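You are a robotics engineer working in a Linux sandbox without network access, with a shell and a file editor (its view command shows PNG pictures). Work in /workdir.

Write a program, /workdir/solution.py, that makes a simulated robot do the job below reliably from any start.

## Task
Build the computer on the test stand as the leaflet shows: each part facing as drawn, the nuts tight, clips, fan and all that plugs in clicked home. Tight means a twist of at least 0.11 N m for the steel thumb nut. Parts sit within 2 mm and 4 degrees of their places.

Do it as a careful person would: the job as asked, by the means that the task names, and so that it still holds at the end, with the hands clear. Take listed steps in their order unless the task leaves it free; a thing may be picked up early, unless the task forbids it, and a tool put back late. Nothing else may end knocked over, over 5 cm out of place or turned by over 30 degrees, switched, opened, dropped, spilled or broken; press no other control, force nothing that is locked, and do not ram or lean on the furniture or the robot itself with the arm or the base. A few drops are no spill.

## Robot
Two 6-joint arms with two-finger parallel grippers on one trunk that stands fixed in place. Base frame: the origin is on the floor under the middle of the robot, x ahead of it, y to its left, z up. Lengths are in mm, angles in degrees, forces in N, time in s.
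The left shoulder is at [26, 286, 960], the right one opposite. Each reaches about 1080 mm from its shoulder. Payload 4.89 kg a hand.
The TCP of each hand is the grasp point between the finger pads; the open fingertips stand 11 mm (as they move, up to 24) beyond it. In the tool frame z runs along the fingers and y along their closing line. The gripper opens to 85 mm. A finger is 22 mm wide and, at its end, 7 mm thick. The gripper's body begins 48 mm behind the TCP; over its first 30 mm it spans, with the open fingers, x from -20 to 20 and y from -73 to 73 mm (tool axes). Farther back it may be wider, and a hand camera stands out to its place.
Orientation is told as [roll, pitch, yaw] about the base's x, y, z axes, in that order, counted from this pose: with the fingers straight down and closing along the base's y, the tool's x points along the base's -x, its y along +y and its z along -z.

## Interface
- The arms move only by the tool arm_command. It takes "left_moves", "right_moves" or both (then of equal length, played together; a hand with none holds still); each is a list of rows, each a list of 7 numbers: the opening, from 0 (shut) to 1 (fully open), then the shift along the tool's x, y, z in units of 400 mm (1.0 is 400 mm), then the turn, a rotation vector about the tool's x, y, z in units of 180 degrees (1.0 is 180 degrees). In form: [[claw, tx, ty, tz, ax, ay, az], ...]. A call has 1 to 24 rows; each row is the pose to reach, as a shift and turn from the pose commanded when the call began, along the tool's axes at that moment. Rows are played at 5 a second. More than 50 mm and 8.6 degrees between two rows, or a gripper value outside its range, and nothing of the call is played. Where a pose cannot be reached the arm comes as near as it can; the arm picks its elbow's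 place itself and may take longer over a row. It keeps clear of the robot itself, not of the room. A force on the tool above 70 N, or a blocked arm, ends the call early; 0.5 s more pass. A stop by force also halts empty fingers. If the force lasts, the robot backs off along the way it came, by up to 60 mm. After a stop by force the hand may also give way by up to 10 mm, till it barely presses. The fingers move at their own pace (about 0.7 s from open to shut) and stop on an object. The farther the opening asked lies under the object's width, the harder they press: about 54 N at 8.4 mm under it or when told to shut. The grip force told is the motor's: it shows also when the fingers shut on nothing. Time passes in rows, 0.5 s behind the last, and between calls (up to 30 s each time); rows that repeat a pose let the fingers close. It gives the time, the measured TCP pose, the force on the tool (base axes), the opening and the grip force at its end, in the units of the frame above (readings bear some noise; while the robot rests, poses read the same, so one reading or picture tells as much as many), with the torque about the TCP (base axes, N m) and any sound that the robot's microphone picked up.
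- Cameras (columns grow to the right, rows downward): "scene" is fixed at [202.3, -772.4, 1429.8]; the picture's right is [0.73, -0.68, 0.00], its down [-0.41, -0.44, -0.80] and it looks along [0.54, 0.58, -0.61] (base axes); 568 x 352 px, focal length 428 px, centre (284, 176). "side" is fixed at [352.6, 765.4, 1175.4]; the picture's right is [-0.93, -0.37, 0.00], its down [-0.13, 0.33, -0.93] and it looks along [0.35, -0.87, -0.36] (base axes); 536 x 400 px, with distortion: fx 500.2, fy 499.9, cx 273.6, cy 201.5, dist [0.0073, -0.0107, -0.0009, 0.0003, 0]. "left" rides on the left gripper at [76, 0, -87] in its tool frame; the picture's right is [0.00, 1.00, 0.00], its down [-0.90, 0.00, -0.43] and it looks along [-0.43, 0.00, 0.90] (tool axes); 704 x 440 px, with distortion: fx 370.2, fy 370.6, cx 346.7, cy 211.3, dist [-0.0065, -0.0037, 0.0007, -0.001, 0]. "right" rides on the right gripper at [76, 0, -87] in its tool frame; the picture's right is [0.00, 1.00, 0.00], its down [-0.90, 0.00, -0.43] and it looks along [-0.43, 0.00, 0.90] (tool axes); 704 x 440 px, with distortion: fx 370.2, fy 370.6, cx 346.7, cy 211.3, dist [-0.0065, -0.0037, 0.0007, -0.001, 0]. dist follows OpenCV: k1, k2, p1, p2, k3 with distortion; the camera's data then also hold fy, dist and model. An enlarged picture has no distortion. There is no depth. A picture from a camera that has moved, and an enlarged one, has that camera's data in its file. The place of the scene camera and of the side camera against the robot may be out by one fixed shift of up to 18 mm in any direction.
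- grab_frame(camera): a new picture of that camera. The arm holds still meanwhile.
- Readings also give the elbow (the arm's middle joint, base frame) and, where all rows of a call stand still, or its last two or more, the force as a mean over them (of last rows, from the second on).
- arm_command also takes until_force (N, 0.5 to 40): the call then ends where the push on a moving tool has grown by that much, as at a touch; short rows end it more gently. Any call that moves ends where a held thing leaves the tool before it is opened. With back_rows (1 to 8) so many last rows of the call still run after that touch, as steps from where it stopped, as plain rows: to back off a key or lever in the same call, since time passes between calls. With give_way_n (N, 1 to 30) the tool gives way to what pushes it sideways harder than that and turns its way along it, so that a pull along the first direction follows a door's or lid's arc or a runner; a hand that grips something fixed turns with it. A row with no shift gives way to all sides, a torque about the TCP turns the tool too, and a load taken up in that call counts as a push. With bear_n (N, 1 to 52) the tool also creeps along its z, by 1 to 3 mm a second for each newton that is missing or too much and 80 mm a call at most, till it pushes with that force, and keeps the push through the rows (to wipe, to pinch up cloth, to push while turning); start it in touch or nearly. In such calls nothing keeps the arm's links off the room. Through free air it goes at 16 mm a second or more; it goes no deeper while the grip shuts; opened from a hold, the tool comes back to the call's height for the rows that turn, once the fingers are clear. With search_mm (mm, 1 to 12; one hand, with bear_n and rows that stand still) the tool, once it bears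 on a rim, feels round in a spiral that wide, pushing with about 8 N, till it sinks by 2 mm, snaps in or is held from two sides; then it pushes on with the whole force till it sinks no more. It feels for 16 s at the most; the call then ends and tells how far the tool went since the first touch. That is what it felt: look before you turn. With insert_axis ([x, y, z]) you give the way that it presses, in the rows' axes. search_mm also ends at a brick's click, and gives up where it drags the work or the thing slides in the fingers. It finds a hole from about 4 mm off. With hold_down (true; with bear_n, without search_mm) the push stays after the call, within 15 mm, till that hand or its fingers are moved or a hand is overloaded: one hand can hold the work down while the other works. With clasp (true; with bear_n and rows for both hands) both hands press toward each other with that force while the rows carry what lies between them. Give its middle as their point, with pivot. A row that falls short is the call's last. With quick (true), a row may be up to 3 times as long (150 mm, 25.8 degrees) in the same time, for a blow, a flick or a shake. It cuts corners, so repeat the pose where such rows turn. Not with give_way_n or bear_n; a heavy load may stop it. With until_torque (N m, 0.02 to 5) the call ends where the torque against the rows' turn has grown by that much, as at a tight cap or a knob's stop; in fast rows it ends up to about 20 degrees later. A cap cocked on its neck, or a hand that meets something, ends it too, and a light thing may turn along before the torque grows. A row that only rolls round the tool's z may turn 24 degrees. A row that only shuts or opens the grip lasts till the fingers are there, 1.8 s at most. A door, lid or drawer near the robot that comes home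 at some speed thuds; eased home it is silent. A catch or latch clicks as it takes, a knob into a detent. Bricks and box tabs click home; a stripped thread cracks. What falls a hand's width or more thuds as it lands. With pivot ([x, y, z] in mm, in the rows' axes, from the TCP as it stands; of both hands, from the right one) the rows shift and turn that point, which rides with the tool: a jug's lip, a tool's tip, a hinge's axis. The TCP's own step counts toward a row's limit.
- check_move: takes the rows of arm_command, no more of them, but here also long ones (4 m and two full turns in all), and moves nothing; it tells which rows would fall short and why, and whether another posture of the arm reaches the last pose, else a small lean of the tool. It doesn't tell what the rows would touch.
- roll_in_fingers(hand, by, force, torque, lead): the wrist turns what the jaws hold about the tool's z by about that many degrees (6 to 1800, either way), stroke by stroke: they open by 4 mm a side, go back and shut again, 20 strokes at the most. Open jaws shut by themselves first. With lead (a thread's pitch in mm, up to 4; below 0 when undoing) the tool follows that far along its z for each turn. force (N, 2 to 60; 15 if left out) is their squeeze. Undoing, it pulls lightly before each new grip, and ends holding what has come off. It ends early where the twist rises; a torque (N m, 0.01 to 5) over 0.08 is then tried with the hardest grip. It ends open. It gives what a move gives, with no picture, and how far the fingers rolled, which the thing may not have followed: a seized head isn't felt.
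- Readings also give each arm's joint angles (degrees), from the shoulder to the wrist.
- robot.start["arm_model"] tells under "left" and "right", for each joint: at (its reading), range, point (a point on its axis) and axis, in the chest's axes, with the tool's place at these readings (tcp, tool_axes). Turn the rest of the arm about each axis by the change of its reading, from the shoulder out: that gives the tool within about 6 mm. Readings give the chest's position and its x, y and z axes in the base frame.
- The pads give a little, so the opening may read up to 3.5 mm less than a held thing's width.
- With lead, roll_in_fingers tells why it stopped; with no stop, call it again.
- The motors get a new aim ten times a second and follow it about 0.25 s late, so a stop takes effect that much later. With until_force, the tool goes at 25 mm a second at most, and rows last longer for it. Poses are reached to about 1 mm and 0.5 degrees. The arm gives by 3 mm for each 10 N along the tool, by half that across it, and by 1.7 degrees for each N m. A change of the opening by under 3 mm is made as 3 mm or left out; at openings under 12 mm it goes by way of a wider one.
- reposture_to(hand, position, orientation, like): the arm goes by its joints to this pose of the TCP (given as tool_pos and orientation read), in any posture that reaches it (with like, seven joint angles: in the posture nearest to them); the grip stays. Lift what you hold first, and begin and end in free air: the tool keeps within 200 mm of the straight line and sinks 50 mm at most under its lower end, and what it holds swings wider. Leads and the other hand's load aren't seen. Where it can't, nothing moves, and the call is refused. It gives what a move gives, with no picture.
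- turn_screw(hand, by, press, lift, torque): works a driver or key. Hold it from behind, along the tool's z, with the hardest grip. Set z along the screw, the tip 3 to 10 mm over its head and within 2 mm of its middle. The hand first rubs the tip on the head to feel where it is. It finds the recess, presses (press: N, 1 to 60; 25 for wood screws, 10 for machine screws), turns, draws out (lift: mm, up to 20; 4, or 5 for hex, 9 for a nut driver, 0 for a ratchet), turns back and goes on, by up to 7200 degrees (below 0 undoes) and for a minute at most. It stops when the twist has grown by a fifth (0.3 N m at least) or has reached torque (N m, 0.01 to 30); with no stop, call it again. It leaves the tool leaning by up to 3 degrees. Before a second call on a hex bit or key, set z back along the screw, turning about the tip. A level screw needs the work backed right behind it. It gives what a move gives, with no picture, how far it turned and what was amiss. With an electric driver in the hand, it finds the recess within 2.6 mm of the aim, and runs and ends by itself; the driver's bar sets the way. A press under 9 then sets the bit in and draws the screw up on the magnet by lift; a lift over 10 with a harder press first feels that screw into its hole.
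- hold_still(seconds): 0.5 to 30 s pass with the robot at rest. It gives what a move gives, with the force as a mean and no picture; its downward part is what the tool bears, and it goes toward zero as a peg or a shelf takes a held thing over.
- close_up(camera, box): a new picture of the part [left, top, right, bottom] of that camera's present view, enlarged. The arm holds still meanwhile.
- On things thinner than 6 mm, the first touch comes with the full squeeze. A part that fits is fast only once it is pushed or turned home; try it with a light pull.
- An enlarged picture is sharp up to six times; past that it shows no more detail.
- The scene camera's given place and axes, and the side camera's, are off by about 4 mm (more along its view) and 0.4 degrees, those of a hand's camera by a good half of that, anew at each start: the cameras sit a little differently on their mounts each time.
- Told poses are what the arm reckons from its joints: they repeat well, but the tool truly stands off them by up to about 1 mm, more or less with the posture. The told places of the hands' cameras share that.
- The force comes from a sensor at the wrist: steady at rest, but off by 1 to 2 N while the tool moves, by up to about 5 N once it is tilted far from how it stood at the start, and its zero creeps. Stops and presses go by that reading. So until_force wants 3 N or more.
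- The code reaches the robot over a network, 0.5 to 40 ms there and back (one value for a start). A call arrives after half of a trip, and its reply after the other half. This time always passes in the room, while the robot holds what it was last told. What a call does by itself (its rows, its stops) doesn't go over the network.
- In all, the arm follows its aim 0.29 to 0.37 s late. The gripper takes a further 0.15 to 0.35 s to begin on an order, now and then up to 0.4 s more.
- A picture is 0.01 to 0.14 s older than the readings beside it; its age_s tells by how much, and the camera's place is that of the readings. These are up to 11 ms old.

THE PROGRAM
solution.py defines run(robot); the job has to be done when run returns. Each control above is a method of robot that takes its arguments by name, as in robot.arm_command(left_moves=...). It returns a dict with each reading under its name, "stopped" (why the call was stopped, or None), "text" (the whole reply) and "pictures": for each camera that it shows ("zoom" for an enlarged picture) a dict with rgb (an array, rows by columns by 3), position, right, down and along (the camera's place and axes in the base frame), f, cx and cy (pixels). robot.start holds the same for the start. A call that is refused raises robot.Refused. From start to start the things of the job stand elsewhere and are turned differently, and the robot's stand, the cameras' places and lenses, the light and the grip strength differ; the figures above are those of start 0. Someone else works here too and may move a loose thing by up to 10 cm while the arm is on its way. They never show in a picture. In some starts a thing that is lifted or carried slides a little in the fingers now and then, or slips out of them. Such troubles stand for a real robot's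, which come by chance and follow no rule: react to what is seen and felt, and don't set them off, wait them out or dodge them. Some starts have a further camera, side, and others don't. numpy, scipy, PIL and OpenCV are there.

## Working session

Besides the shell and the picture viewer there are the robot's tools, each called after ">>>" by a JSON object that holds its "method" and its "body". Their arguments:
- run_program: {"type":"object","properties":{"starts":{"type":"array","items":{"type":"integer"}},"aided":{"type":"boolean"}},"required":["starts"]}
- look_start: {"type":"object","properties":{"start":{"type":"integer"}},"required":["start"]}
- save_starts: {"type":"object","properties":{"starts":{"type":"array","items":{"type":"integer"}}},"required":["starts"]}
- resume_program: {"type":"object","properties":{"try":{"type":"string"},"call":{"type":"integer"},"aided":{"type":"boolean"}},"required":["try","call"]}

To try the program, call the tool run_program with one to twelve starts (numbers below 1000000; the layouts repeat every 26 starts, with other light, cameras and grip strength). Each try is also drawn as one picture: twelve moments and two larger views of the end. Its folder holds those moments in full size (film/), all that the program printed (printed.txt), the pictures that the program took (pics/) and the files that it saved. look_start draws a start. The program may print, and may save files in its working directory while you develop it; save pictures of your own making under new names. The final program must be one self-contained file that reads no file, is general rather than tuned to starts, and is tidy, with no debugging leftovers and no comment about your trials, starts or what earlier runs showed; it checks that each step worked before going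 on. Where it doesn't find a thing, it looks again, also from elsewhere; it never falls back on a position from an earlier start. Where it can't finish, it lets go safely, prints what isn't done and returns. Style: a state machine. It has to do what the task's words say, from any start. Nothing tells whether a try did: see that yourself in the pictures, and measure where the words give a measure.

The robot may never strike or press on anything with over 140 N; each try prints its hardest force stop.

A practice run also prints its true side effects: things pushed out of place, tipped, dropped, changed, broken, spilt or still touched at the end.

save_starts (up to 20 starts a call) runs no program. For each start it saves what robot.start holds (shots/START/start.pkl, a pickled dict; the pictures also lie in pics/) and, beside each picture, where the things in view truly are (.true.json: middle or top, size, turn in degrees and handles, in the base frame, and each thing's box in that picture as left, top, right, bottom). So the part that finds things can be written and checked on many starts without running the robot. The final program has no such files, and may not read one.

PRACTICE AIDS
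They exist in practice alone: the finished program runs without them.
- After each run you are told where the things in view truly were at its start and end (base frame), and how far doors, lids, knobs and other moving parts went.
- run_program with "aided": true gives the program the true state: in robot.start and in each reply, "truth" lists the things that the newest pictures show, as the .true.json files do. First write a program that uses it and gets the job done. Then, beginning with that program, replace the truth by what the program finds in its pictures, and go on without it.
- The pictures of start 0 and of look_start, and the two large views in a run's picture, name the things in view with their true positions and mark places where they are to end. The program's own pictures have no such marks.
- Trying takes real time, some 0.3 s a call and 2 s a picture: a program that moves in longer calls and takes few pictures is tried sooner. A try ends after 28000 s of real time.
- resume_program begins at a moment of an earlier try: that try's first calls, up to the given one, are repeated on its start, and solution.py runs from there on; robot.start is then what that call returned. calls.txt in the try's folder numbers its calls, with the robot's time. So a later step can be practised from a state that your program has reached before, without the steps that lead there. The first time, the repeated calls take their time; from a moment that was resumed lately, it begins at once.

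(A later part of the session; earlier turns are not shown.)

```bash
cd /workdir; cat src/g_kinds.py
```

```text
# ----------------------------------------------------------------------------
# Kinds of things: how they lie, how they can be held, and where they go.
# ----------------------------------------------------------------------------

ROUND = 12
BITES = np.array([2.2, 3.2, 4.5, 5.8, 7.2, 8.6, 10.5, 13.0, 16.0, 20.0, 25.0])
SIDE_STEPS = np.array([-34.0, -26, -19, -13, -8, -5, -2.5, 0, 2.5, 5, 8, 13, 19, 26, 34])


class Grasps:
    """Tool poses in a part's frame, each with the width held, a cost and the number of its group of likes.

    Exact grasps lay the pads flat on two faces, so that the part keeps its pose as they shut.
    """

    def __init__(self, tools, widths, costs, groups, exact=True):
        self.tools, self.widths, self.costs, self.groups, self.exact = tools, widths, costs, groups, exact

    @staticmethod
    def single(tool, width):
        return Grasps(tool[None], vec(width), vec(0), np.zeros(1, int))

    @staticmethod
    def either_way(rows, exact=True):
        """From rows of (tool, width, cost, what makes it like others), with the hand either way round."""
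        groups = {}
        rows = [(tool @ spin, width, cost, groups.setdefault((like, flip), len(groups)))
                for tool, width, cost, like in rows for flip, spin in enumerate(pose(rotation=yaws(2)))]
        return Grasps(*map(np.array, zip(*rows)), exact) if rows else None


def rough_grasps(shape, placed):
    """Pinches across a thing as it lies, with level pads that may stand askew to its sides; or None."""
    points, middle = apply(placed, shape.wire), apply(placed, shape.centre)
    low, high = points[:, 2].min(), points[:, 2].max()
    sides = [heading(axis) for axis in placed[:3, :3].T if abs(axis[2]) < 0.8]
    shifts = [shift for shift in (0, 5, -5, 11, -11, 18, -18, 28, -28, 40, -40) if abs(shift) < 0.8 * shape.radius]
    rows = []
    for side, skew, lean in itertools.product(sides, (0, 8, -8, 16, -16, 24, -24), range(-50, 51, 10)):
        axes = rot(EZ, side + skew + 90) @ rot(EY, lean) @ FINGERS_DOWN
        for shift, height in itertools.product(shifts, {low + 1.2, max(low + 1.2, high - 7), max(low + 1.2, high - 14)}):
            tips = middle * (1, 1, 0) + shift * direction(side + skew + 90) + EZ * (height + 11 * abs(axes[2, 0]))
            local = (points - tips) @ axes
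            maybe, surely = (local[(np.abs(local[:, 0]) < half) & (local[:, 2] < depth)] for half, depth in ((12, 3), (9, -2)))
            if len(surely) < 8:
                continue
            ends = surely[:, 1].min(), surely[:, 1].max()
            contacts = np.array([surely[np.abs(surely[:, 1] - end) < 0.8].mean(0) for end in ends])
            width, doubt = np.ptp(maybe[:, 1]), np.ptp(maybe[:, 1]) - np.ptp(ends)
            slant = length((contacts[1] - contacts[0]) * (1, 0, 1)) / max(np.ptp(ends), 1)
            lever = length((tips + axes @ contacts.mean(0) - middle)[:2])
            if 8 < width < 78 and doubt < 5 and slant < 0.45:
                tool = pose(tips + axes @ (0, maybe[:, 1].min() + width / 2, -fingertip_reach(width)), axes)
                cost = 8 + abs(skew) / 6 + doubt + 6 * slant + lever / 8 + 8 / -contacts[:, 2].max()
                rows.append((inverse(placed) @ tool, 2.0 * math.ceil(width / 2), cost, (side, skew, lean)))
    return Grasps.either_way(rows, exact=False)


def nudges(shape, placed, on_top):
    """Shut fingertips ready to move a thing that lies over the origin along x: behind it to push, or on its top to drag."""
    points = apply(placed, shape.wire)
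    rear, height = points[np.abs(points[:, 1]) < 17, 0].min(), points[:, 2].max()
    farthest = points[length(points[:, :2]).argmax()] * (1, 1, 0)
    rows = []
    for tilt, azimuth, roll in itertools.product((0, 12, 24, 34, 44), range(0, 360, 30), range(0, 180, 30)):
        axes = rot(direction(azimuth), tilt) @ rot(EZ, roll) @ FINGERS_DOWN
        (x_ahead, y_ahead, z_ahead), (x_aside, _, _), (x_up, y_up, z_up) = axes
        lowest_edge, raised = 6 * np.clip(3 * x_up, -1, 1), 11 * abs(x_up) + 9 * abs(y_up)
        overhang = height * max(z_ahead / z_up, 0)
        if on_top:
            corner = lowest_edge * axes[:, 0] + 6 * np.clip(3 * y_up, -1, 1) * axes[:, 1]
            choices = [((corner + share * farthest) * (1, 1, 0) + (height - 1 + raised) * EZ, 8 + tilt / 4 + 20 * abs(share))
                       for share in (0, 0.35, -0.35)]
        else:
            choices = [(vec(rear - 2.5 - 11 * abs(x_ahead) - 12 * abs(y_ahead) - overhang, lowest_edge * x_aside, 0.5 + raised),
                        8 * (1 - abs(y_ahead)) + 12 * abs(x_up) + overhang / 2)]
        for tips, cost in choices * bool(tilt or not azimuth):
            rows.append((pose(tips - axes[:, 2] * fingertip_reach(0), axes), 0.0, cost, len(rows)))
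    return Grasps.either_way(rows, exact=False)


class Grip:
    """Two opposite faces of a part: a box, and the axis along which the fingers close on it.

    spare is a span along z that the fingers leave free for the other hand.
    """

    def __init__(self, axis, xs, ys, zs, cost=0.0, spare=None):
        self.index, self.spans, self.cost = "xyz".index(axis), np.array([xs, ys, zs], float), cost
        self.spare = [(square(40), square(40), spare)] if spare else []
        self.width = float(np.ptp(self.spans[self.index]))

    def _face_points(self):
        marks = [np.linspace(low, high, 1 if k == self.index else max(2, int((high - low) / 1.5) + 1))
                 for k, (low, high) in enumerate(self.spans)]
        points = np.array(list(itertools.product(*marks)))
        points[:, self.index] = self.spans[self.index].mean()
        return points

    def placements(self, shape, heavy):
        """Ways to lay the pads on the faces, as rows of Grasps without the group's number."""
        closing, middle, points = np.eye(3)[self.index], self.spans.mean(1), self._face_points()
        for angle in range(0, 360, 10):
            axes = frame_zy(rot(closing, angle) @ np.roll(closing, 1), closing)
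            across, _, along = ((points - middle) @ axes).T
            for side in SIDE_STEPS:
                under = np.abs(across - side) < 9.5
                if not under.any():
                    continue
                tips = along[under].min() + BITES
                touch = under & (along < tips[:, None] - 0.3)
                share = touch / touch.sum(1, keepdims=True)
                contacts = share @ points
                spread = np.sqrt(np.maximum(share @ length(points) ** 2 - length(contacts) ** 2, 0.1))
                lever = length((contacts - shape.centre) * (1 - closing))
                costs = (self.cost + 12 / BITES + 10 / spread + ((share @ across - side) / 5) ** 2
                         + lever / (8 if heavy else 25) + 0.1 * np.maximum(tips - along[under].max() - 7, 0))
                for k in np.flatnonzero((costs < 14) & (tips < along[under].max() + 12)):
                    place = middle + axes @ (side, 0, tips[k] - fingertip_reach(self.width))
                    yield pose(place, axes), costs[k], (angle, round(side / 9))

    def room(self, shape, tools):
        """Whether the hand at each tool pose touches the part nowhere but on the two faces."""
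        spans = finger_spans(self.width + 5, self.width + 0.7) + body_spans(self.width + 0.7)[:3]
        return Boxes.at(spans, tools).gaps(Boxes.at(list(shape.hull) + self.spare, np.eye(4)), 0.1) > 0


class Kind:
    """What is known of a kind of thing.

    turns is its symmetry about z; ups are the sides that usually lie up, and other_ups those that may after a fall;
    cell is the grain, in mm, at which it is searched; faint makes up for edges that hardly show;
    entry is how deep it goes into its seat, and drop how far short of that the fingers may let it go.
    """

    def __init__(self, name, shape, grips=(), count=1, turns=1, ups=(EZ,), other_ups=(), cell=2, faint=1.0,
                 entry=6.0, clicks=True, drop=0.0):
        self.name, self.shape, self.grips, self.count, self.turns = name, shape, grips, count, turns
        self.ups, self.other_ups, self.cell, self.faint = ups, other_ups, cell, faint
        self.entry, self.clicks, self.drop = entry, clicks, drop
        self.symmetries = pose(rotation=yaws(turns))

    def grasps(self):
        rows = []
        for number, grip in enumerate(self.grips):
            found = list(grip.placements(self.shape, heavy=self.shape.radius > 100))
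            fitting = itertools.compress(found, grip.room(self.shape, np.array([tool for tool, _, _ in found])))
            rows += [(tool, grip.width, cost, (number, like)) for tool, cost, like in fitting]
        return Grasps.either_way(rows)

    def side_up(self, placed):
        """The direction, in its own frame, that is up once the thing has settled from a pose."""
        if self.turns == ROUND and abs(placed[2, 2]) < 0.7:
            return unit(placed[2, :3] * (1, 1, 0))
        sides = [like @ side for like in yaws(self.turns) for side in self.ups + self.other_ups + (-EZ,) * (self.turns == ROUND)]
        return max(sides, key=lambda side: placed[2, :3] @ side)

    def likelihood(self, placed):
        """Less than 1 for a side up that is rare."""
        if self is NUT:
            return 1.0 if abs(placed[2, 2]) > 0.6 else 0.6
        return 1.0 if self.turns == ROUND or max(placed[2, :3] @ up for up in self.ups) > 0.64 else 0.8

    def offset(self, placed, seat):
        """How a pose stands off a seat: (sideways, height, turn)."""
        shift = placed[:3, 3] - seat[:3, 3]
        turns = angle_between(placed[:3, 2], seat[:3, 2]) if self.turns == ROUND else distance(placed @ self.symmetries, seat)[1]
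        return length(shift[:2]), shift[2], np.min(turns)

    def equals(self, placed):
        """All poses that mean the same; a round thing is first rolled so that its y axis is level."""
        if self.turns == ROUND and abs(placed[2, 2]) < 0.97:
            placed = pose(placed[:3, 3], frame_zy(placed[:3, 2], np.cross(EZ, placed[:3, 2])))
        return placed @ self.symmetries


def card_kind(name, shape, plug, thickness_grips):
    ends, top = (shape.low[0], shape.high[0]), shape.high[2] - 0.2
    grips = thickness_grips + [Grip("z", square(plug), square(2), (0, top), 1.5)]
    if ends[1] - ends[0] < 78:
        grips.append(Grip("x", ends, square(2), (6.1, top), 0.5))
    return Kind(name, shape, grips, ups=(EY, EZ), other_ups=(-EY,))


BOARD = Kind("mainboard", board_shape(), [Grip(axis, about(25, 22.1), about(-13, 22), (3, 17.2)) for axis in "xy"],
             cell=4, entry=10.1, clicks=False)
NUT = Kind("thumb nut", nut_shape(), [Grip("y", square(3), square(16), (0, 10)), Grip("z", square(12), square(12), (0, 10), 4)],
           count=4, turns=ROUND, other_ups=(EX,), cell=1, entry=7.7, clicks=False, drop=3.5)
PROCESSOR = Kind("processor", processor_shape(), [Grip("x", square(37.5), square(33), (0, 2.4)),
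                                                  Grip("y", square(33), square(37.5), (0, 2.4)),
                                                  Grip("x", square(33.1), square(33), (1.7, 4.6), 3),
                                                  Grip("y", square(33), square(33.1), (1.7, 4.6), 3)],
                 other_ups=(-EZ,), faint=1.7, entry=3.5, clicks=False, drop=1.5)
STICK = Kind("storage stick", stick_shape(), [Grip("y", square(80), square(22.1), (0, 9.7)),
                                              Grip("x", square(80), square(22.1), (0, 6.9), 4)],
             other_ups=(-EZ, EY, -EY), entry=3.6)
COOLER = Kind("cooler", cooler_shape(), [Grip("y", square(58), square(58.1), (3, 32)),
                                         Grip("x", square(58.1), square(58), (6.7, 32), 0.5)],
              turns=2, other_ups=(-EZ, EY), entry=16.0, clicks=False)
CLIP = Kind("cooler clip", clip_shape(), [Grip("y", square(1), square(13), (0, 33)), Grip("z", square(8), square(8), (0, 34), 3)],
            count=2, turns=ROUND, ups=(EX,), other_ups=(EZ, -EZ), entry=12.9)
FAN = Kind("fan", fan_shape(), [Grip("y", square(50), square(50.1), (0, 15))], turns=4, other_ups=(-EZ, EX), entry=4.1)
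MEMORY = Kind("memory module", memory_shape(), [Grip("x", square(6.35), square(133), (5.9, 31)),
                                                Grip("z", square(2), square(133), (0, 31), 3)],
              count=2, other_ups=(EX, -EX), faint=1.5, entry=15.5)
POWER = Kind("power module", power_shape(), [Grip("y", (-4, 2), square(52.2), (6.1, 38)),
                                             Grip("x", (-3.1, 4.95), square(44), (15, 35)),
                                             Grip("z", (-3.1, -1.1), square(50), (0, 38), 2)],
             ups=(EX,), other_ups=(-EX, EZ))
NETWORK = card_kind("network card", network_shape(), 26, [Grip("y", (-33, 35), square(2), (33.6, 43.5)),
                                                          Grip("y", (-14, 35), (-2.6, 1), (10, 43.5), 1.5)])
GRAPHICS = card_kind("graphics card", graphics_shape(), 80, [Grip("y", (-55, 56), (-5.1, 1), (10, 53.2)),
                                                             Grip("y", (-13, 29), (-12, 1), (10, 51.6))])
DIAGNOSTIC = card_kind("diagnostic card", diagnostic_shape(), 40, [Grip("y", (-33, -1), square(2), (10, 39.5)),
                                                                   Grip("y", (0, 26), (-5, 1), (17.7, 35.4))])
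BEEPER = Kind("beeper", beeper_shape(), [Grip("y", square(1), square(12.5), (6.1, 17.4)),
                                         Grip("y", square(1), square(12.5), (6.1, 8.7), -4, spare=(10.5, 18)),
                                         Grip("y", square(1), square(12.5), (12.7, 17.4), -3, spare=(0, 12.7)),
                                         Grip("z", square(4), square(4), (0, 17.4), 3)],
              turns=ROUND, ups=(EX,), other_ups=(EZ, -EZ), cell=1)
CELL = Kind("coin cell", cell_shape(), [Grip("y", square(14), square(4.4), about(19.7, 14)),
                                        Grip("x", square(14.1), square(6.1), (5.7, 10.3)),
                                        Grip("x", square(20.8), square(4), about(19.7, 2.5))],
            turns=2, other_ups=(EY, unit(vec(1, 0, 0.25))), cell=1, faint=1.2)

STAND = Kind("test stand", stand_shape(), cell=4)
RACK = Kind("rack", rack_shape(), cell=4)
BLOCK = Kind("block", block_shape(), cell=4)
REST = Kind("board rest", rest_shape(), turns=2, cell=4)
PEDESTAL = Kind("pedestal", pedestal_shape(), turns=4)
LEAFLET = Kind("leaflet", leaflet_shape())

FIXTURES = [RACK, BLOCK, REST]
PARTS = [BOARD, GRAPHICS, NETWORK, DIAGNOSTIC, COOLER, FAN, MEMORY, POWER, STICK, PROCESSOR, CLIP, CELL, BEEPER, NUT]
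LEAFLET_BY_STAND = pose((-5, 122, 0), rot(EX, 59.6))

# The leaflet's steps, each with its seat: the mainboard's in the stand's frame, all others in the board's.
STEPS = [(kind, pose((*place, height))) for kind, places, height in (
    (BOARD, [(0, 0)], 18 + BOARD_THICKNESS), (NUT, BOARD_HOLES, 0.0), (PROCESSOR, [PROCESSOR_AT], 3.9), (STICK, [STICK_AT], 1.8),
    (COOLER, [PROCESSOR_AT], 8.95), (CLIP, STUDS_AT, 15.05), (FAN, [PROCESSOR_AT], 41.0), (MEMORY, MEMORY_AT, 0.6),
    (POWER, [POWER_AT], 0.6), (NETWORK, [NETWORK_AT], 0.6), (GRAPHICS, [GRAPHICS_AT], 0.6), (DIAGNOSTIC, [DIAGNOSTIC_AT], 0.6),
    (BEEPER, [BEEPER_AT], 0.6), (CELL, [CELL_AT], 0.8)) for place in places]
```

```bash
cd /workdir; ls runs | tail -14; cat runs/058_start112/printed.txt | head -90; cat src/h_detect.py | sed -n 190,257p
```

```text
056_start97
056_start98
056_start99
057_start104
058_start106
058_start107
058_start108
058_start109
058_start110
058_start111
058_start112
058_start113
058_start114
058_start115
pick: the network card is no longer where it was
pick: the thumb nut is no longer where it was
pick: the fingers did not shut on the part as planned
pick: the mainboard is no longer where it was
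mainboard fitted
insert: the nut slides over the thread, so it is upside down
pick: the thumb nut is no longer where it was
check: the thumb nut is not in its seat
pick: the right arm was stopped: stopped in row 6 (right hand): the held thing left the tool; the commanded pose is now the measured one
pick: the right arm was stopped: stopped in row 6 (right hand): the held thing left the tool; the commanded pose is now the measured one
thumb nut fitted
pick: the thumb nut is no longer where it was
insert: the left arm was stopped: stopped in row 4 (left hand): the held thing left the tool; the commanded pose is now the measured one
thumb nut fitted
insert: the nut slides over the thread, so it is upside down
pick: the thumb nut is no longer where it was
pick: the thumb nut is no longer where it was
pick: the thumb nut is no longer where it was
pick: the thumb nut is no longer where it was
pick: the thumb nut is no longer where it was
pick: the left arm was stopped: stopped in row 1 (left hand): the held thing left the tool; the commanded pose is now the measured one
pick: the thumb nut is no longer where it was
insert: the nut slides over the thread, so it is upside down
check: the thumb nut is not in its seat
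pick: the right arm was stopped: stopped in row 6 (right hand): the held thing left the tool; the commanded pose is now the measured one
check: the thumb nut is not in its seat
pick: the right arm was stopped: stopped in row 6 (right hand): the held thing left the tool; the commanded pose is now the measured one
thumb nut fitted
insert: the thumb nut has not entered its seat
insert: the thumb nut has not entered its seat
tighten: the nut does not get tight
tighten: the nut does not get tight
tighten: the nut does not get tight
tighten: the nut does not get tight
tighten: the nut does not get tight
tighten: the nut does not get tight
check: the thumb nut is not in its seat
tighten: the nut does not get tight
tighten: the nut does not get tight
tighten: the nut does not get tight
tighten: the nut does not get tight
tighten: the nut does not get tight
tighten: the nut does not get tight
check: the thumb nut is not in its seat
pick: the right arm was stopped: stopped in row 7 (right hand): the held thing left the tool; the commanded pose is now the measured one
pick: the thumb nut is no longer where it was
pick: the fingers did not shut on the part as planned
pick: the fingers did not shut on the part as planned
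tighten: the nut does not get tight
tighten: the nut does not get tight
tighten: the nut does not get tight
not done: thumb nut, processor, storage stick, cooler, cooler clip, cooler clip, fan, memory module, memory module, power module, network card, graphics card, diagnostic card, beeper, coin cell
def look_alikes(kind, placed):
    """The other ways round that have nearly the outline of a pose."""
    spins = [rot(axis, 180) for axis in (EX, EY, EZ)[:0 if kind is NUT else 1 if kind.turns > 1 else 3]]
    return [spun(kind, placed, spin) for spin in spins + [rot(EZ, 90), rot(EZ, -90)] * (kind is PROCESSOR)]


def levelled(kind, placed):
    """A pose turned about the thing's middle till it lies flat."""
    return spun(kind, placed, rot_between(kind.side_up(placed), placed[2, :3]))


def near_misses(kind, placed):
    """The poses that a fit may have just missed: levelled, and shifted by one fin."""
    level = levelled(kind, placed)
    pitch = EX * 3.55 if kind is COOLER else EY * 4 if kind is STICK else None
    return [level] + ([] if pitch is None else [level @ pose(pitch), level @ pose(-pitch)])


def refine(kind, start, views, others, reach, thorough=False):
    """Fit a kind to views from a rough pose, trying the other ways round, too.  Gives (score, pose)."""
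    lean, budget, finest = 12 if kind.grips else 0.3, 250 if thorough else 120, 0.6 if thorough else 1.0

    def rated(placed):
        return judge(kind, placed, views, others) * kind.likelihood(placed), placed

    def fitted(placed, within):
        prior = placed, stiffness((3 * within, 3 * within, 12 if kind.grips else 1), (lean, lean, 10))
        return rated(fit_shape(kind.shape, placed, views, within, prior, others, budget=budget, finest=finest))

    def best_of(results):
        return max(results, key=lambda result: result[0])

    best = fitted(start, reach)
    if best[0] > 0.08:
        rivals = sorted(map(rated, look_alikes(kind, best[1])), key=lambda result: -result[0])[:1 + thorough]
        best = best_of([best] + [fitted(placed, 2) for score, placed in rivals if score > 0.6 * best[0]])
        best = best_of([best] + [fitted(placed, 2.5) for placed in near_misses(kind, best[1]) * thorough])
    return best


def fit_flat(kind, placed, level, views, others):
    """The best fit, as (score, pose), of a thing that stands upright on a level; fins alone allow several fits."""
    starts = [shifted(start, (level - start[2, 3]) * EZ) for start in near_misses(kind, placed)]
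    upright = stiffness((8, 8, 0.8), (0.5, 0.5, 10))
    fits = [fit_shape(kind.shape, start, views, 2.5, (start, upright), others, budget=250) for start in starts]
    return max(((judge(kind, fit, views, others), fit) for fit in fits), key=lambda result: result[0])


def nut_way_round(placed, axis):
    """A nut's pose with its top toward an axis: its two faces look alike."""
    return placed if placed[:3, 2] @ axis >= 0 else spun(NUT, placed, rot(EY, 180))


def hole_contrasts(placed, views):
    """For a clip's two ends, how much darker the middle is than the rim; not a number for an end that does not show."""
    ring, contrasts = direction(np.arange(0, 360, 30)), []
    for height, outward in ((0, -EZ), (34, EZ)):
        view = min(views, key=lambda v: angle_between(placed[:3, :3] @ outward, v.position - placed[:3, 3]))
        middle, rim = (np.median(view.sample(view.project(apply(placed, ring * radius + EZ * height))[0])[:, 0]) for radius in (1.3, 4.3))
        shows = angle_between(placed[:3, :3] @ outward, view.position - placed[:3, 3]) < 72
        contrasts.append(rim - middle if shows else np.nan)
    return vec(*contrasts)


def clip_way_round(placed, views):
    """A clip's pose with its hole at the end that shows one."""
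    lower, upper = np.nan_to_num(hole_contrasts(placed, views), nan=0.15)
    return placed if lower >= upper else spun(CLIP, placed, rot(EX, 180))
```

```bash
cd /workdir; cat src/j_arm.py; grep -n "def nut_shape" -A16 src/d_models.py; cat exp/wrap.py; cat cfg.py
```

```text
# ----------------------------------------------------------------------------
# One arm with its hand and camera.
# ----------------------------------------------------------------------------

FULL_OPENING = 85.0
JOINT_MARGIN = 3.0
ROWS_A_CALL = 24
APPROACH = 40.0


class Trouble(Exception):
    """A step did not work; the state machine looks again and tries anew."""


def camera_pose(picture):
    axes = np.column_stack([picture["right"], picture["down"], picture["along"]])
    return pose(picture["position"], Rotation.from_matrix(axes).as_matrix())


class Grasp:
    """How a hand holds a thing: the thing's pose in the tool's frame, and the width between the pads."""

    def __init__(self, thing, hold, width, exact=True):
        self.thing, self.hold, self.width, self.exact = thing, hold, width, exact


class Arm:
    """Keeps the commanded pose (aim), the last readings, the camera's calibration and the hand's grasp."""

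    def __init__(self, robot, name):
        start = robot.start
        self.robot, self.name = robot, name
        self.kinematics = Kinematics(start["arm_model"][name], pose(start["chest position"], np.array(start["chest axes"]).T))
        self._read(start)
        self.aim, self.asked = self.pose, min(self.opening, FULL_OPENING)
        picture = start["pictures"][name]
        self.told_mount = self.mount = inverse(self.pose) @ camera_pose(picture)
        self.focal, self.centre = picture["f"], vec(picture["cx"], picture["cy"])
        self.size = vec(*picture["rgb"].shape[1::-1])
        self.gain = np.ones(3, np.float32)
        self.grasp = None
        self.snaps = 0

    def _read(self, reply):
        angles = Rotation.from_euler("xyz", reply[self.name + "_orientation"], degrees=True)
        self.pose = pose(reply[self.name + "_tool_pos"], angles.as_matrix() @ FINGERS_DOWN)
        self.opening = reply[self.name + "_opening"]

    @property
    def posture(self):
        return self.kinematics.solve(self.aim)

    @property
    def held_pose(self):
        return self.pose @ self.grasp.hold

    def boxes(self, postures, opening, grasp=None):
        """Boxes round arm, hand and what a grasp holds, tagged by posture."""
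        postures = np.reshape(postures, (-1, 6))
        tools = self.kinematics.forward(postures)
        groups = [link_boxes(self.kinematics, postures), Boxes.at(finger_spans(opening) + body_spans(opening), tools)]
        return Boxes.joined(groups + ([Boxes.at(grasp.thing.kind.shape.hull, tools @ grasp.hold)] if grasp else []))

    def fingers(self):
        """The fingers as they stand, as bodies that may hide things."""
        return [(pad_shape(self.opening), self.pose), (finger_shape(self.opening), self.pose)]

    def hand(self):
        """The same with knuckles and palm, as the other camera sees them."""
        return self.fingers() + [(Shape([box(*spans, FINGER_GREY) for spans in body_spans(self.opening)[:3]]), self.pose)]

    def play(self, poses, openings=None, **options):
        """Go through poses, one a row, with one opening for all or one for each.  Gives the reason of a stop."""
        openings = np.clip(np.broadcast_to(self.asked if openings is None else openings, len(poses)), 0, FULL_OPENING)
        for first in range(0, len(poses), ROWS_A_CALL):
            piece = slice(first, first + ROWS_A_CALL)
            steps = inverse(self.aim) @ np.array(poses[piece])
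            turns = Rotation.from_matrix(steps[:, :3, :3]).as_rotvec(degrees=True)
            rows = np.column_stack([openings[piece] / FULL_OPENING, steps[:, :3, 3] / 400, turns / 180])
            reply = self.robot.arm_command(**{self.name + "_moves": rows.tolist()}, **options)
            self._read(reply)
            self.asked = float(openings[piece][-1])
            self.snaps += "snap" in reply["text"] or "click" in reply["text"]
            if reply["stopped"]:
                self.aim = self._aim_at_stop(reply["stopped"], [self.aim, *poses[piece]])
                return reply["stopped"]
            last = poses[piece][-1]
            self.aim = pose(last[:3, 3], rot_from_vector(rot_vector(last)))
        return None

    def _aim_at_stop(self, reason, poses):
        """The commanded pose after a stop: the measured one, or as far along the row's line as the tool got."""
        row = re.search(r"row (\d+).*row's line", reason)
        for end in range(int(row[1]) if row else 0, 0, -1):
            way = poses[end][:3, 3] - poses[end - 1][:3, 3]
            if length(way) > 0.1:
                aim = shifted(poses[end], unit(way) * ((self.pose[:3, 3] - poses[end][:3, 3]) @ unit(way)))
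                return aim if max(distance(aim, self.pose)) < 1 else self.pose
        return self.pose

    def follow(self, poses, openings=None):
        """Go through poses where nothing should stop the arm."""
        stop = self.play(poses, openings)
        if stop:
            raise Trouble(f"the {self.name} arm was stopped: {stop}")

    def arrive(self, poses, openings=None):
        """Go through poses in free air and come to rest at the last."""
        openings = np.broadcast_to(self.asked if openings is None else openings, len(poses))
        self.follow(list(poses) + [poses[-1]] * 2, np.r_[openings, openings[-1], openings[-1]])
        shift, turn = distance(self.pose, self.aim)
        if shift > 0.75 or turn > 0.45:
            self.aim = self.pose
        if shift > 16 or turn > 6:
            raise Trouble(f"the {self.name} arm fell short")

    def go(self, goal, step=15.0, opening=None):
        """Go straight to a pose."""
        self.arrive(line_of_poses(self.aim, goal, step, 6), opening)

    def settle(self, goal):
        """Go straight to a pose, as exactly as the arm's steps allow."""
        for _ in range(3):
            self.go(goal, 10)
            if self.aim is not self.pose:
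                return
        if max(distance(self.pose, goal)) > 4:
            raise Trouble(f"the {self.name} arm does not settle")

    def feel(self, goal, force, step=4.0):
        """Go straight toward a pose until the push has grown by a force.  Tells whether it touched."""
        return self.play(line_of_poses(self.aim, goal, step, 2) + [goal], until_force=force) is not None

    def set_opening(self, opening):
        self.follow([self.aim] * 4, opening)

    def grips(self, width, exact=True):
        """Whether the fingers stand as they would on a thing of that width; one that lay askew may have turned."""
        return (width if exact else 0.7 * width) - 5 < self.opening < width + 2.5

    def let_go(self, opening):
        """Open the fingers and draw them back."""
        if self.grasp:
            thing = self.grasp.thing
            thing.pose, thing.held, thing.exact, self.grasp = self.held_pose, False, False, None
        self.set_opening(opening)
        self.draw_back(-self.aim[:3, 2], APPROACH)

    def draw_back(self, way, most):
        """Go along a direction by up to so many mm, as far as the arm reaches."""
        steps = shifted(self.aim, way * np.arange(1.0, most + 1)[:, None])
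        reached = np.logical_and.accumulate(self.kinematics.ease(steps) > 1)
        if reached.any():
            goal = steps[reached][-1]
            first = blend(self.aim, goal, 0.1)
            self.follow([first] + line_of_poses(first, goal, 8, 6) + [goal] * 2)

    def bearing(self, tool, point, force):
        """The aim with which the arm, giving at wrist and shoulder, stays at a pose while it bears on a point with a force."""
        along, shoulder = tool[:3, 2], self.kinematics.base
        at_wrist, at_shoulder = (np.cross(point - pivot, force) / 1000 for pivot in (tool[:3, 3], shoulder))
        aim = pose(tool[:3, 3] + 0.145 * (force + along * (force @ along)), rot_from_vector(1.7 * at_wrist) @ tool[:3, :3])
        return turned(aim, unit(at_shoulder), 0.023 * length(at_shoulder), shoulder + 90 * EZ)

    def look(self, point=None, half=None):
        """An undistorted picture: the whole view, or enlarged to about half (mm) above and below a point."""
        low, extent = vec(0, 0), self.size
        if half is not None:
            local = apply(inverse(self.pose @ self.mount), point)
            depth = max(local[2], 30.0)
            extent = self.size * float(np.clip(2 * self.focal * half / depth / self.size[1], 1 / 6, 1))
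            low = np.clip(self.centre + self.focal * local[:2] / depth - extent / 2, 0, self.size - extent)
        corners = [int(round(v)) for v in (*low, *(low + extent))]
        picture = self.robot.close_up(camera=self.name, box=corners)["pictures"]["zoom"]
        self.pose = camera_pose(picture) @ inverse(self.told_mount)
        view = View(picture["rgb"], picture["f"], (picture["cx"], picture["cy"]), self.pose @ self.mount, self.gain)
        view.tool, view.blockers = self.pose, self.fingers()
        return view
104:def nut_shape():
105-    return Shape([cylinder("z", (0, 10), (0, 0), 16.1, STEEL), cylinder("z", (-0.03, 10.03), (0, 0), 4.4, HOLE, sides=16)])
106-
107-
108-def processor_shape():
109-    return Shape([box(square(37.5), square(37.5), (0, 1.3), CHIP_GREEN),
110-                  box(square(33.1), square(33.1), (1.3, 4.6), WHITE),
111-                  extrude("z", decal(4.6), [(-15.9, -15.9), (-3, -15.9), (-15.9, -3)], YELLOW)])
112-
113-
114-def stick_shape():
115-    return Shape([box((-40, -32), square(22.1), (0, 9.7), ORANGE), box((-32, 40), square(22.1), (0, 6.9), BLACK)]
116-                 + [box((-32, 40), about(4 * k - 10, 2.15), (6.9, 9.7), BLACK) for k in range(6)])
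117-
118-
119-def cooler_shape():
120-    solids = [box(square(29.8), square(29.8), (0, 3), COPPER), box(square(58.1), square(58.1), (3, 6.7), ALUMINIUM)]
import pickle,time,re,sys,os,traceback,io,resource,builtins
import warnings; warnings.simplefilter('ignore')
np.set_printoptions(suppress=True,linewidth=200,precision=1)
class D: log=None; n=0; t=0; shots=0; job=None; truth=[]; out='.'; stop_step=99; stop_call=10**9; draw=True
KINDS={k.name:k for k in PARTS+FIXTURES+[STAND,PEDESTAL,LEAFLET]}
def L(*a): builtins.print(f'[{D.n}]',*a,file=D.log or sys.stdout,flush=True)
def print(*a): L('>>',*a)
def eul(T): return np.round(Rotation.from_matrix(T[:3,:3]).as_euler('xyz',degrees=True),1)
def show(T): return f'{np.round(T[:3,3],1)}{eul(T)}'
def loc(T): return show(inverse(D.job.scene.stand.pose)@T)
class Halt(BaseException): pass
class Rec:
    def __init__(s,robot): s.r=robot; s.start=robot.start; s.Refused=robot.Refused; s.f=open('replies.pkl','wb'); s.k=0
    def __getattr__(s,name):
        f=getattr(s.r,name)
        def call(**k):
            try: rep=f(**k)
            except s.Refused as e: L('REFUSED',name,e); pickle.dump((-1,name,str(e)),s.f); raise
            D.n+=1; D.t=rep.get('t',D.t); D.truth=rep.get('truth',D.truth)
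            r=dict(rep,pictures={c:dict(p,rgb=cv2.imencode('.png',p['rgb'],[16,1])[1]) for c,p in rep['pictures'].items()} if name=='close_up' else {})
            pickle.dump((D.n,name,r),s.f); s.f.flush()
            if s.f.tell()>3e7: s.k+=1; s.f.close(); s.f=open(f'replies_{s.k:03d}.pkl','wb')
            if rep.get('stopped') and not ('until_force' in k or 'until_torque' in k) or rep.get('stopped') and 'asked' not in rep['stopped']: L('STOP',rep['stopped'][:200])
            for l in rep['text'].splitlines():
                if not re.match(r't:|left_|right_|chest|stopped|truth|picture|zoom|(left|right) joints|[\d.]+ times',l): L('TXT',l[:160])
            if 'pictures' in rep and name!='close_up' and rep['pictures']: L('extra pictures',list(rep['pictures']))
            return rep
        return call
def overlay(view,bodies,gamma=0.75):
    im=(255*np.clip((view.rgb*view.gain)[:,:,::-1]/255.,0,1)**gamma).astype(np.uint8)
    for k,(sh,T) in enumerate(bodies):
        s=EdgeSamples(sh,T,view,0.3,[b for j,b in enumerate(bodies) if j!=k],budget=1000)
        if not s.count: continue
        for p,g in zip(s.pixels,s.agreement(1.5)):
            x,y=int(round(p[0])),int(round(p[1]))
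            if 0<=y<im.shape[0] and 0<=x<im.shape[1]: im[y,x]=(0,255,0) if g>0.25 else (0,0,255)
    return im
def shot(tag,views,bodies=()):
    if not D.draw: return
    os.makedirs(D.out+'/o',exist_ok=True); D.shots+=1
    cv2.imwrite(f'{D.out}/o/{D.n:04d}_{D.shots%100:02d}_{tag.replace(" ","_")}.jpg',np.hstack([cv2.resize(overlay(v,list(bodies)),(704,440)) for v in views]),[1,88])
def hook(cls,name,after=None,before=None):
    raw=cls.__dict__[name] if isinstance(cls,type) else cls[name]; static=isinstance(raw,staticmethod); f=raw.__func__ if static else raw
    def g(*a,**k):
        x=before(*a,**k) if before else None
        r=f(*a,**k)
        if after: after(r,x,*a,**k)
        return r
    if isinstance(cls,type): setattr(cls,name,staticmethod(g) if static else g)
    else: cls[name]=g
def wtxt(w): return 'NONE' if w is None else f"{w.arm.name[0]}{w.cost:.0f}/t{angle_between(w.tool[:3,2],-EZ):.0f}"+(f"/w{w.grasp.width:.0f}{'R'*(not w.grasp.exact)} in part {show(inverse(w.grasp.hold))}" if w.grasp else f' shift {w.shift}')
def true_err(thing):
    c=[t for t in D.truth if thing.kind.name.split()[-1] in t['name'] and 'centre' in t]
    t=min(c,key=lambda t:length(thing.centre-t['centre']),default=None)
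    return f"{np.round(thing.centre-t['centre'],1)} tilt {t.get('tilt')}" if c else ''
def a_reloc(r,x,sc,thing,views,*a):
    L('  relocate',thing.kind.name,r,f'{thing.score:.2f}',loc(thing.pose),'moved',np.round(thing.centre-x,1),'err',true_err(thing)); shot('loc_'+thing.kind.name,views,[thing.body])
hook(Scene,"relocate",a_reloc,lambda sc,t,v,*a:t.centre)
def a_disc(r,x,sc,sights,kinds,*a):
    L('  discovered',[(t.kind.name,round(float(t.score),2),np.round(sc.local(t.centre)).astype(int).tolist()) for t in sc.things if t not in x],'missing',[k.name for k in PARTS if sc.missing(k)])
    if len(sights)<4 and sights: shot('search',[s[0] for s in sights],[t.body for t in sc.things if t not in x])
hook(Scene,'discover',a_disc,lambda sc,*a:list(sc.things))
hook(Scene,'fit_leaflet',lambda r,x,sc,v:L('  stand',show(sc.stand.pose),'leaflet',loc(sc.leaflet.pose)))
hook(globals(),'calibrate',lambda r,x,arm,p,s,*a:L('  calib',arm.name,len(s),show(inverse(arm.told_mount)@arm.mount),'stand',show(r),'gain',np.round(arm.gain*100)))
def a_held(r,x,tool,grasp,views,others):
    L('  held',len(views),f'{r[0]:.2f}','change in tool',np.r_[(inverse(tool)@r[1])[:3,3]-grasp.hold[:3,3]],rot_vector(inverse(tool)@r[1]@inverse(grasp.hold))); shot('held_'+grasp.thing.kind.name,views,[(grasp.thing.kind.shape,r[1])]+list(others))
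hook(Crew,'_fit_held',a_held)
hook(Lookout,'register',lambda r,x,c,view,base,point,held=():L('  register',np.round(apply(r,point)-point,1),rot_vector(r)))
hook(Lookout,'observe',lambda r,x,c,arm,*a,**k:r or L('  NO VIEW',arm.name))
def b_bear(p,*a): D.bear=p.goal
def a_bear(r,x,p,*a): D.bear=None; r is None or L('  seek',r)
hook(Push,'bear',a_bear,b_bear); hook(Push,'seek',a_bear,b_bear); D.bear=None
def b_slide(p,*a): old=D.bear; D.bear=p.goal; return old
def a_slide(r,x,p,*a): D.bear=x
hook(Push,'slide',a_slide,b_slide)
def a_play(r,x,arm,poses,openings=None,**k):
    if D.bear is not None:
        if len(poses)>2: L('    ','seek' if k else 'at',arm.pose[:3,3]-D.bear[:3,3],rot_vector(arm.pose@inverse(D.bear)),'F',arm.force,'STOPPED'*bool(r))
    elif 'until_force' in k: L('  feel',k,bool(r),arm.pose[:3,3]-poses[-1][:3,3],'F',arm.force)
    if 'until_torque' in k: D.strokes=getattr(D,'strokes',0)+1
    if 'until_torque' in k and (r or k['until_torque']>.2): L('  stroke',D.strokes,k,bool(r),'short',round(float(distance(arm.pose,poses[-1])[1])),'op',arm.opening); D.strokes=0
hook(Arm,'play',a_play)
hook(Arm,'_read',lambda r,x,arm,reply:setattr(arm,'force',vec(*reply[arm.name+'_ft_force'])))
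hook(Arm,'grips',lambda r,x,arm,w,*a:r and w==15 or L('  grips',r,arm.opening,round(w,1)))
hook(Arm,'settle',lambda r,x,arm,g:L('  settle',arm.pose[:3,3]-g[:3,3],rot_vector(arm.pose@inverse(g))))
hook(Arm,'look',lambda r,x,arm,*a:setattr(D,'view',r))
def a_seat(r,x,c,thing,base,arm=None): L('  seat error',np.round(r,1)); shot('seat_'+thing.kind.name,[D.view],[thing.body,base.body])
hook(Crew,'seat_error',a_seat)
def b_close(c,arm,tool,*a):
    w=D.job.way; L('  pregrasp',np.round(tool[:3,3]-w.tool[:3,3],1),'open',round(arm.asked,1)); shot('pre_'+w.grasp.thing.kind.name,[D.view],[(w.grasp.thing.kind.shape,tool@w.grasp.hold)])
hook(Crew,'_close_in',None,b_close)
for _n in('way_to_seat','way_aside','way_to_nudge','way_to_turn','way_over','way_to_press'): hook(Planner,_n,lambda r,x,*a,_n=_n,**k:(r or _n!='way_to_turn') and L('  '+_n,wtxt(r),f'{time.process_time()-x:.1f}s'),lambda *a,**k:time.process_time())
hook(Planner,'strokes',lambda r,x,p,arm,nut:L('  strokes',arm.name,round(r[0],1),r[2],'tilt',round(float(angle_between(r[1][:3,2],-EZ)))))
class Pk(pickle.Pickler):
    def persistent_id(s,o):
        if isinstance(o,Kind): return 'K'+o.name
        if o is D.job.robot: return 'R'
        if isinstance(o,type) and o.__module__==Job.__module__: return 'C'+o.__name__
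    def reducer_override(s,o):
        if type(o).__module__==Job.__module__ and not isinstance(o,type) and hasattr(o,'__dict__') and type(o).__name__!='function': return object.__new__,(type(o),),o.__dict__
        return NotImplemented
def loader(f,robot):
    class U(pickle.Unpickler):
        def persistent_load(s,p): return robot if p=='R' else KINDS[p[1:]] if p[0]=='K' else globals()[p[1:]]
    return U(open(f,'rb')).load()
def b_state(name):
    def b(job):
        D.job=job; L(name.upper(),job.thing.kind.name if job.thing else '',f'step {job.step} t={D.t:.0f} cpu={time.process_time():.0f}',wtxt(job.way) if name in('insert','put_down') else '')
        if name in('choose','carry','tighten','locate') and D.out=='.':
            os.makedirs('ck',exist_ok=True); Pk(open(f'ck/{D.n:04d}_{name}.pkl','wb')).dump((job,name,D.n))
        if job.step>=D.stop_step or D.n>=D.stop_call: raise Halt()
    return b
for _s in State:
    if _s is not State.DONE: hook(Job,_s.name.lower(),None,b_state(_s.name.lower()))
def run(robot):
    D.log=open('log.txt','w'); t0=time.time(); cfg={}
    if os.path.exists('/workdir/cfg.py'): exec(open('/workdir/cfg.py').read(),cfg)
    D.stop_step=cfg.get('stop_step',99); robot=Rec(robot)
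    if cfg.get('steps'):
        sig=lambda st:np.r_[st['left_tool_pos'],st['pictures']['scene']['position']]
        lay=cfg.get('layout') if robot.start['t']>0 else min(cfg['steps'],key=lambda k:np.abs(sig(pickle.load(open(f'/workdir/shots/{k}/start.pkl','rb')))-sig(robot.start)).sum())
        if cfg['steps'][lay]: STEPS[:]=[STEPS[k] for k in cfg['steps'][lay]]
        L('layout',lay,[k.name for k,_ in STEPS]); D.lay=lay
    if cfg.get('pre'): exec(open('/workdir/exp/'+cfg['pre']).read(),globals())
    try:
        if cfg.get('resume') and robot.start['t']>0:
            job,name,D.n=loader('/workdir/runs/'+cfg['resume'],robot); D.job=job
            if cfg.get('exp'): exec(open('/workdir/exp/'+cfg['exp']).read(),globals())
            job.run(State[name.upper()])
        else:
            pickle.dump(robot.start,open('start.pkl','wb')); D.job=Job(robot); D.job.run()
    except Halt: pass
    except Exception: L(traceback.format_exc()); builtins.print(traceback.format_exc()[-500:])
    builtins.print(f'step {D.job.step} calls {D.n} t {D.t:.0f} real {time.time()-t0:.0f} cpu {time.process_time():.0f} mem {resource.getrusage(0).ru_maxrss//1024}')
stop_step=99
```

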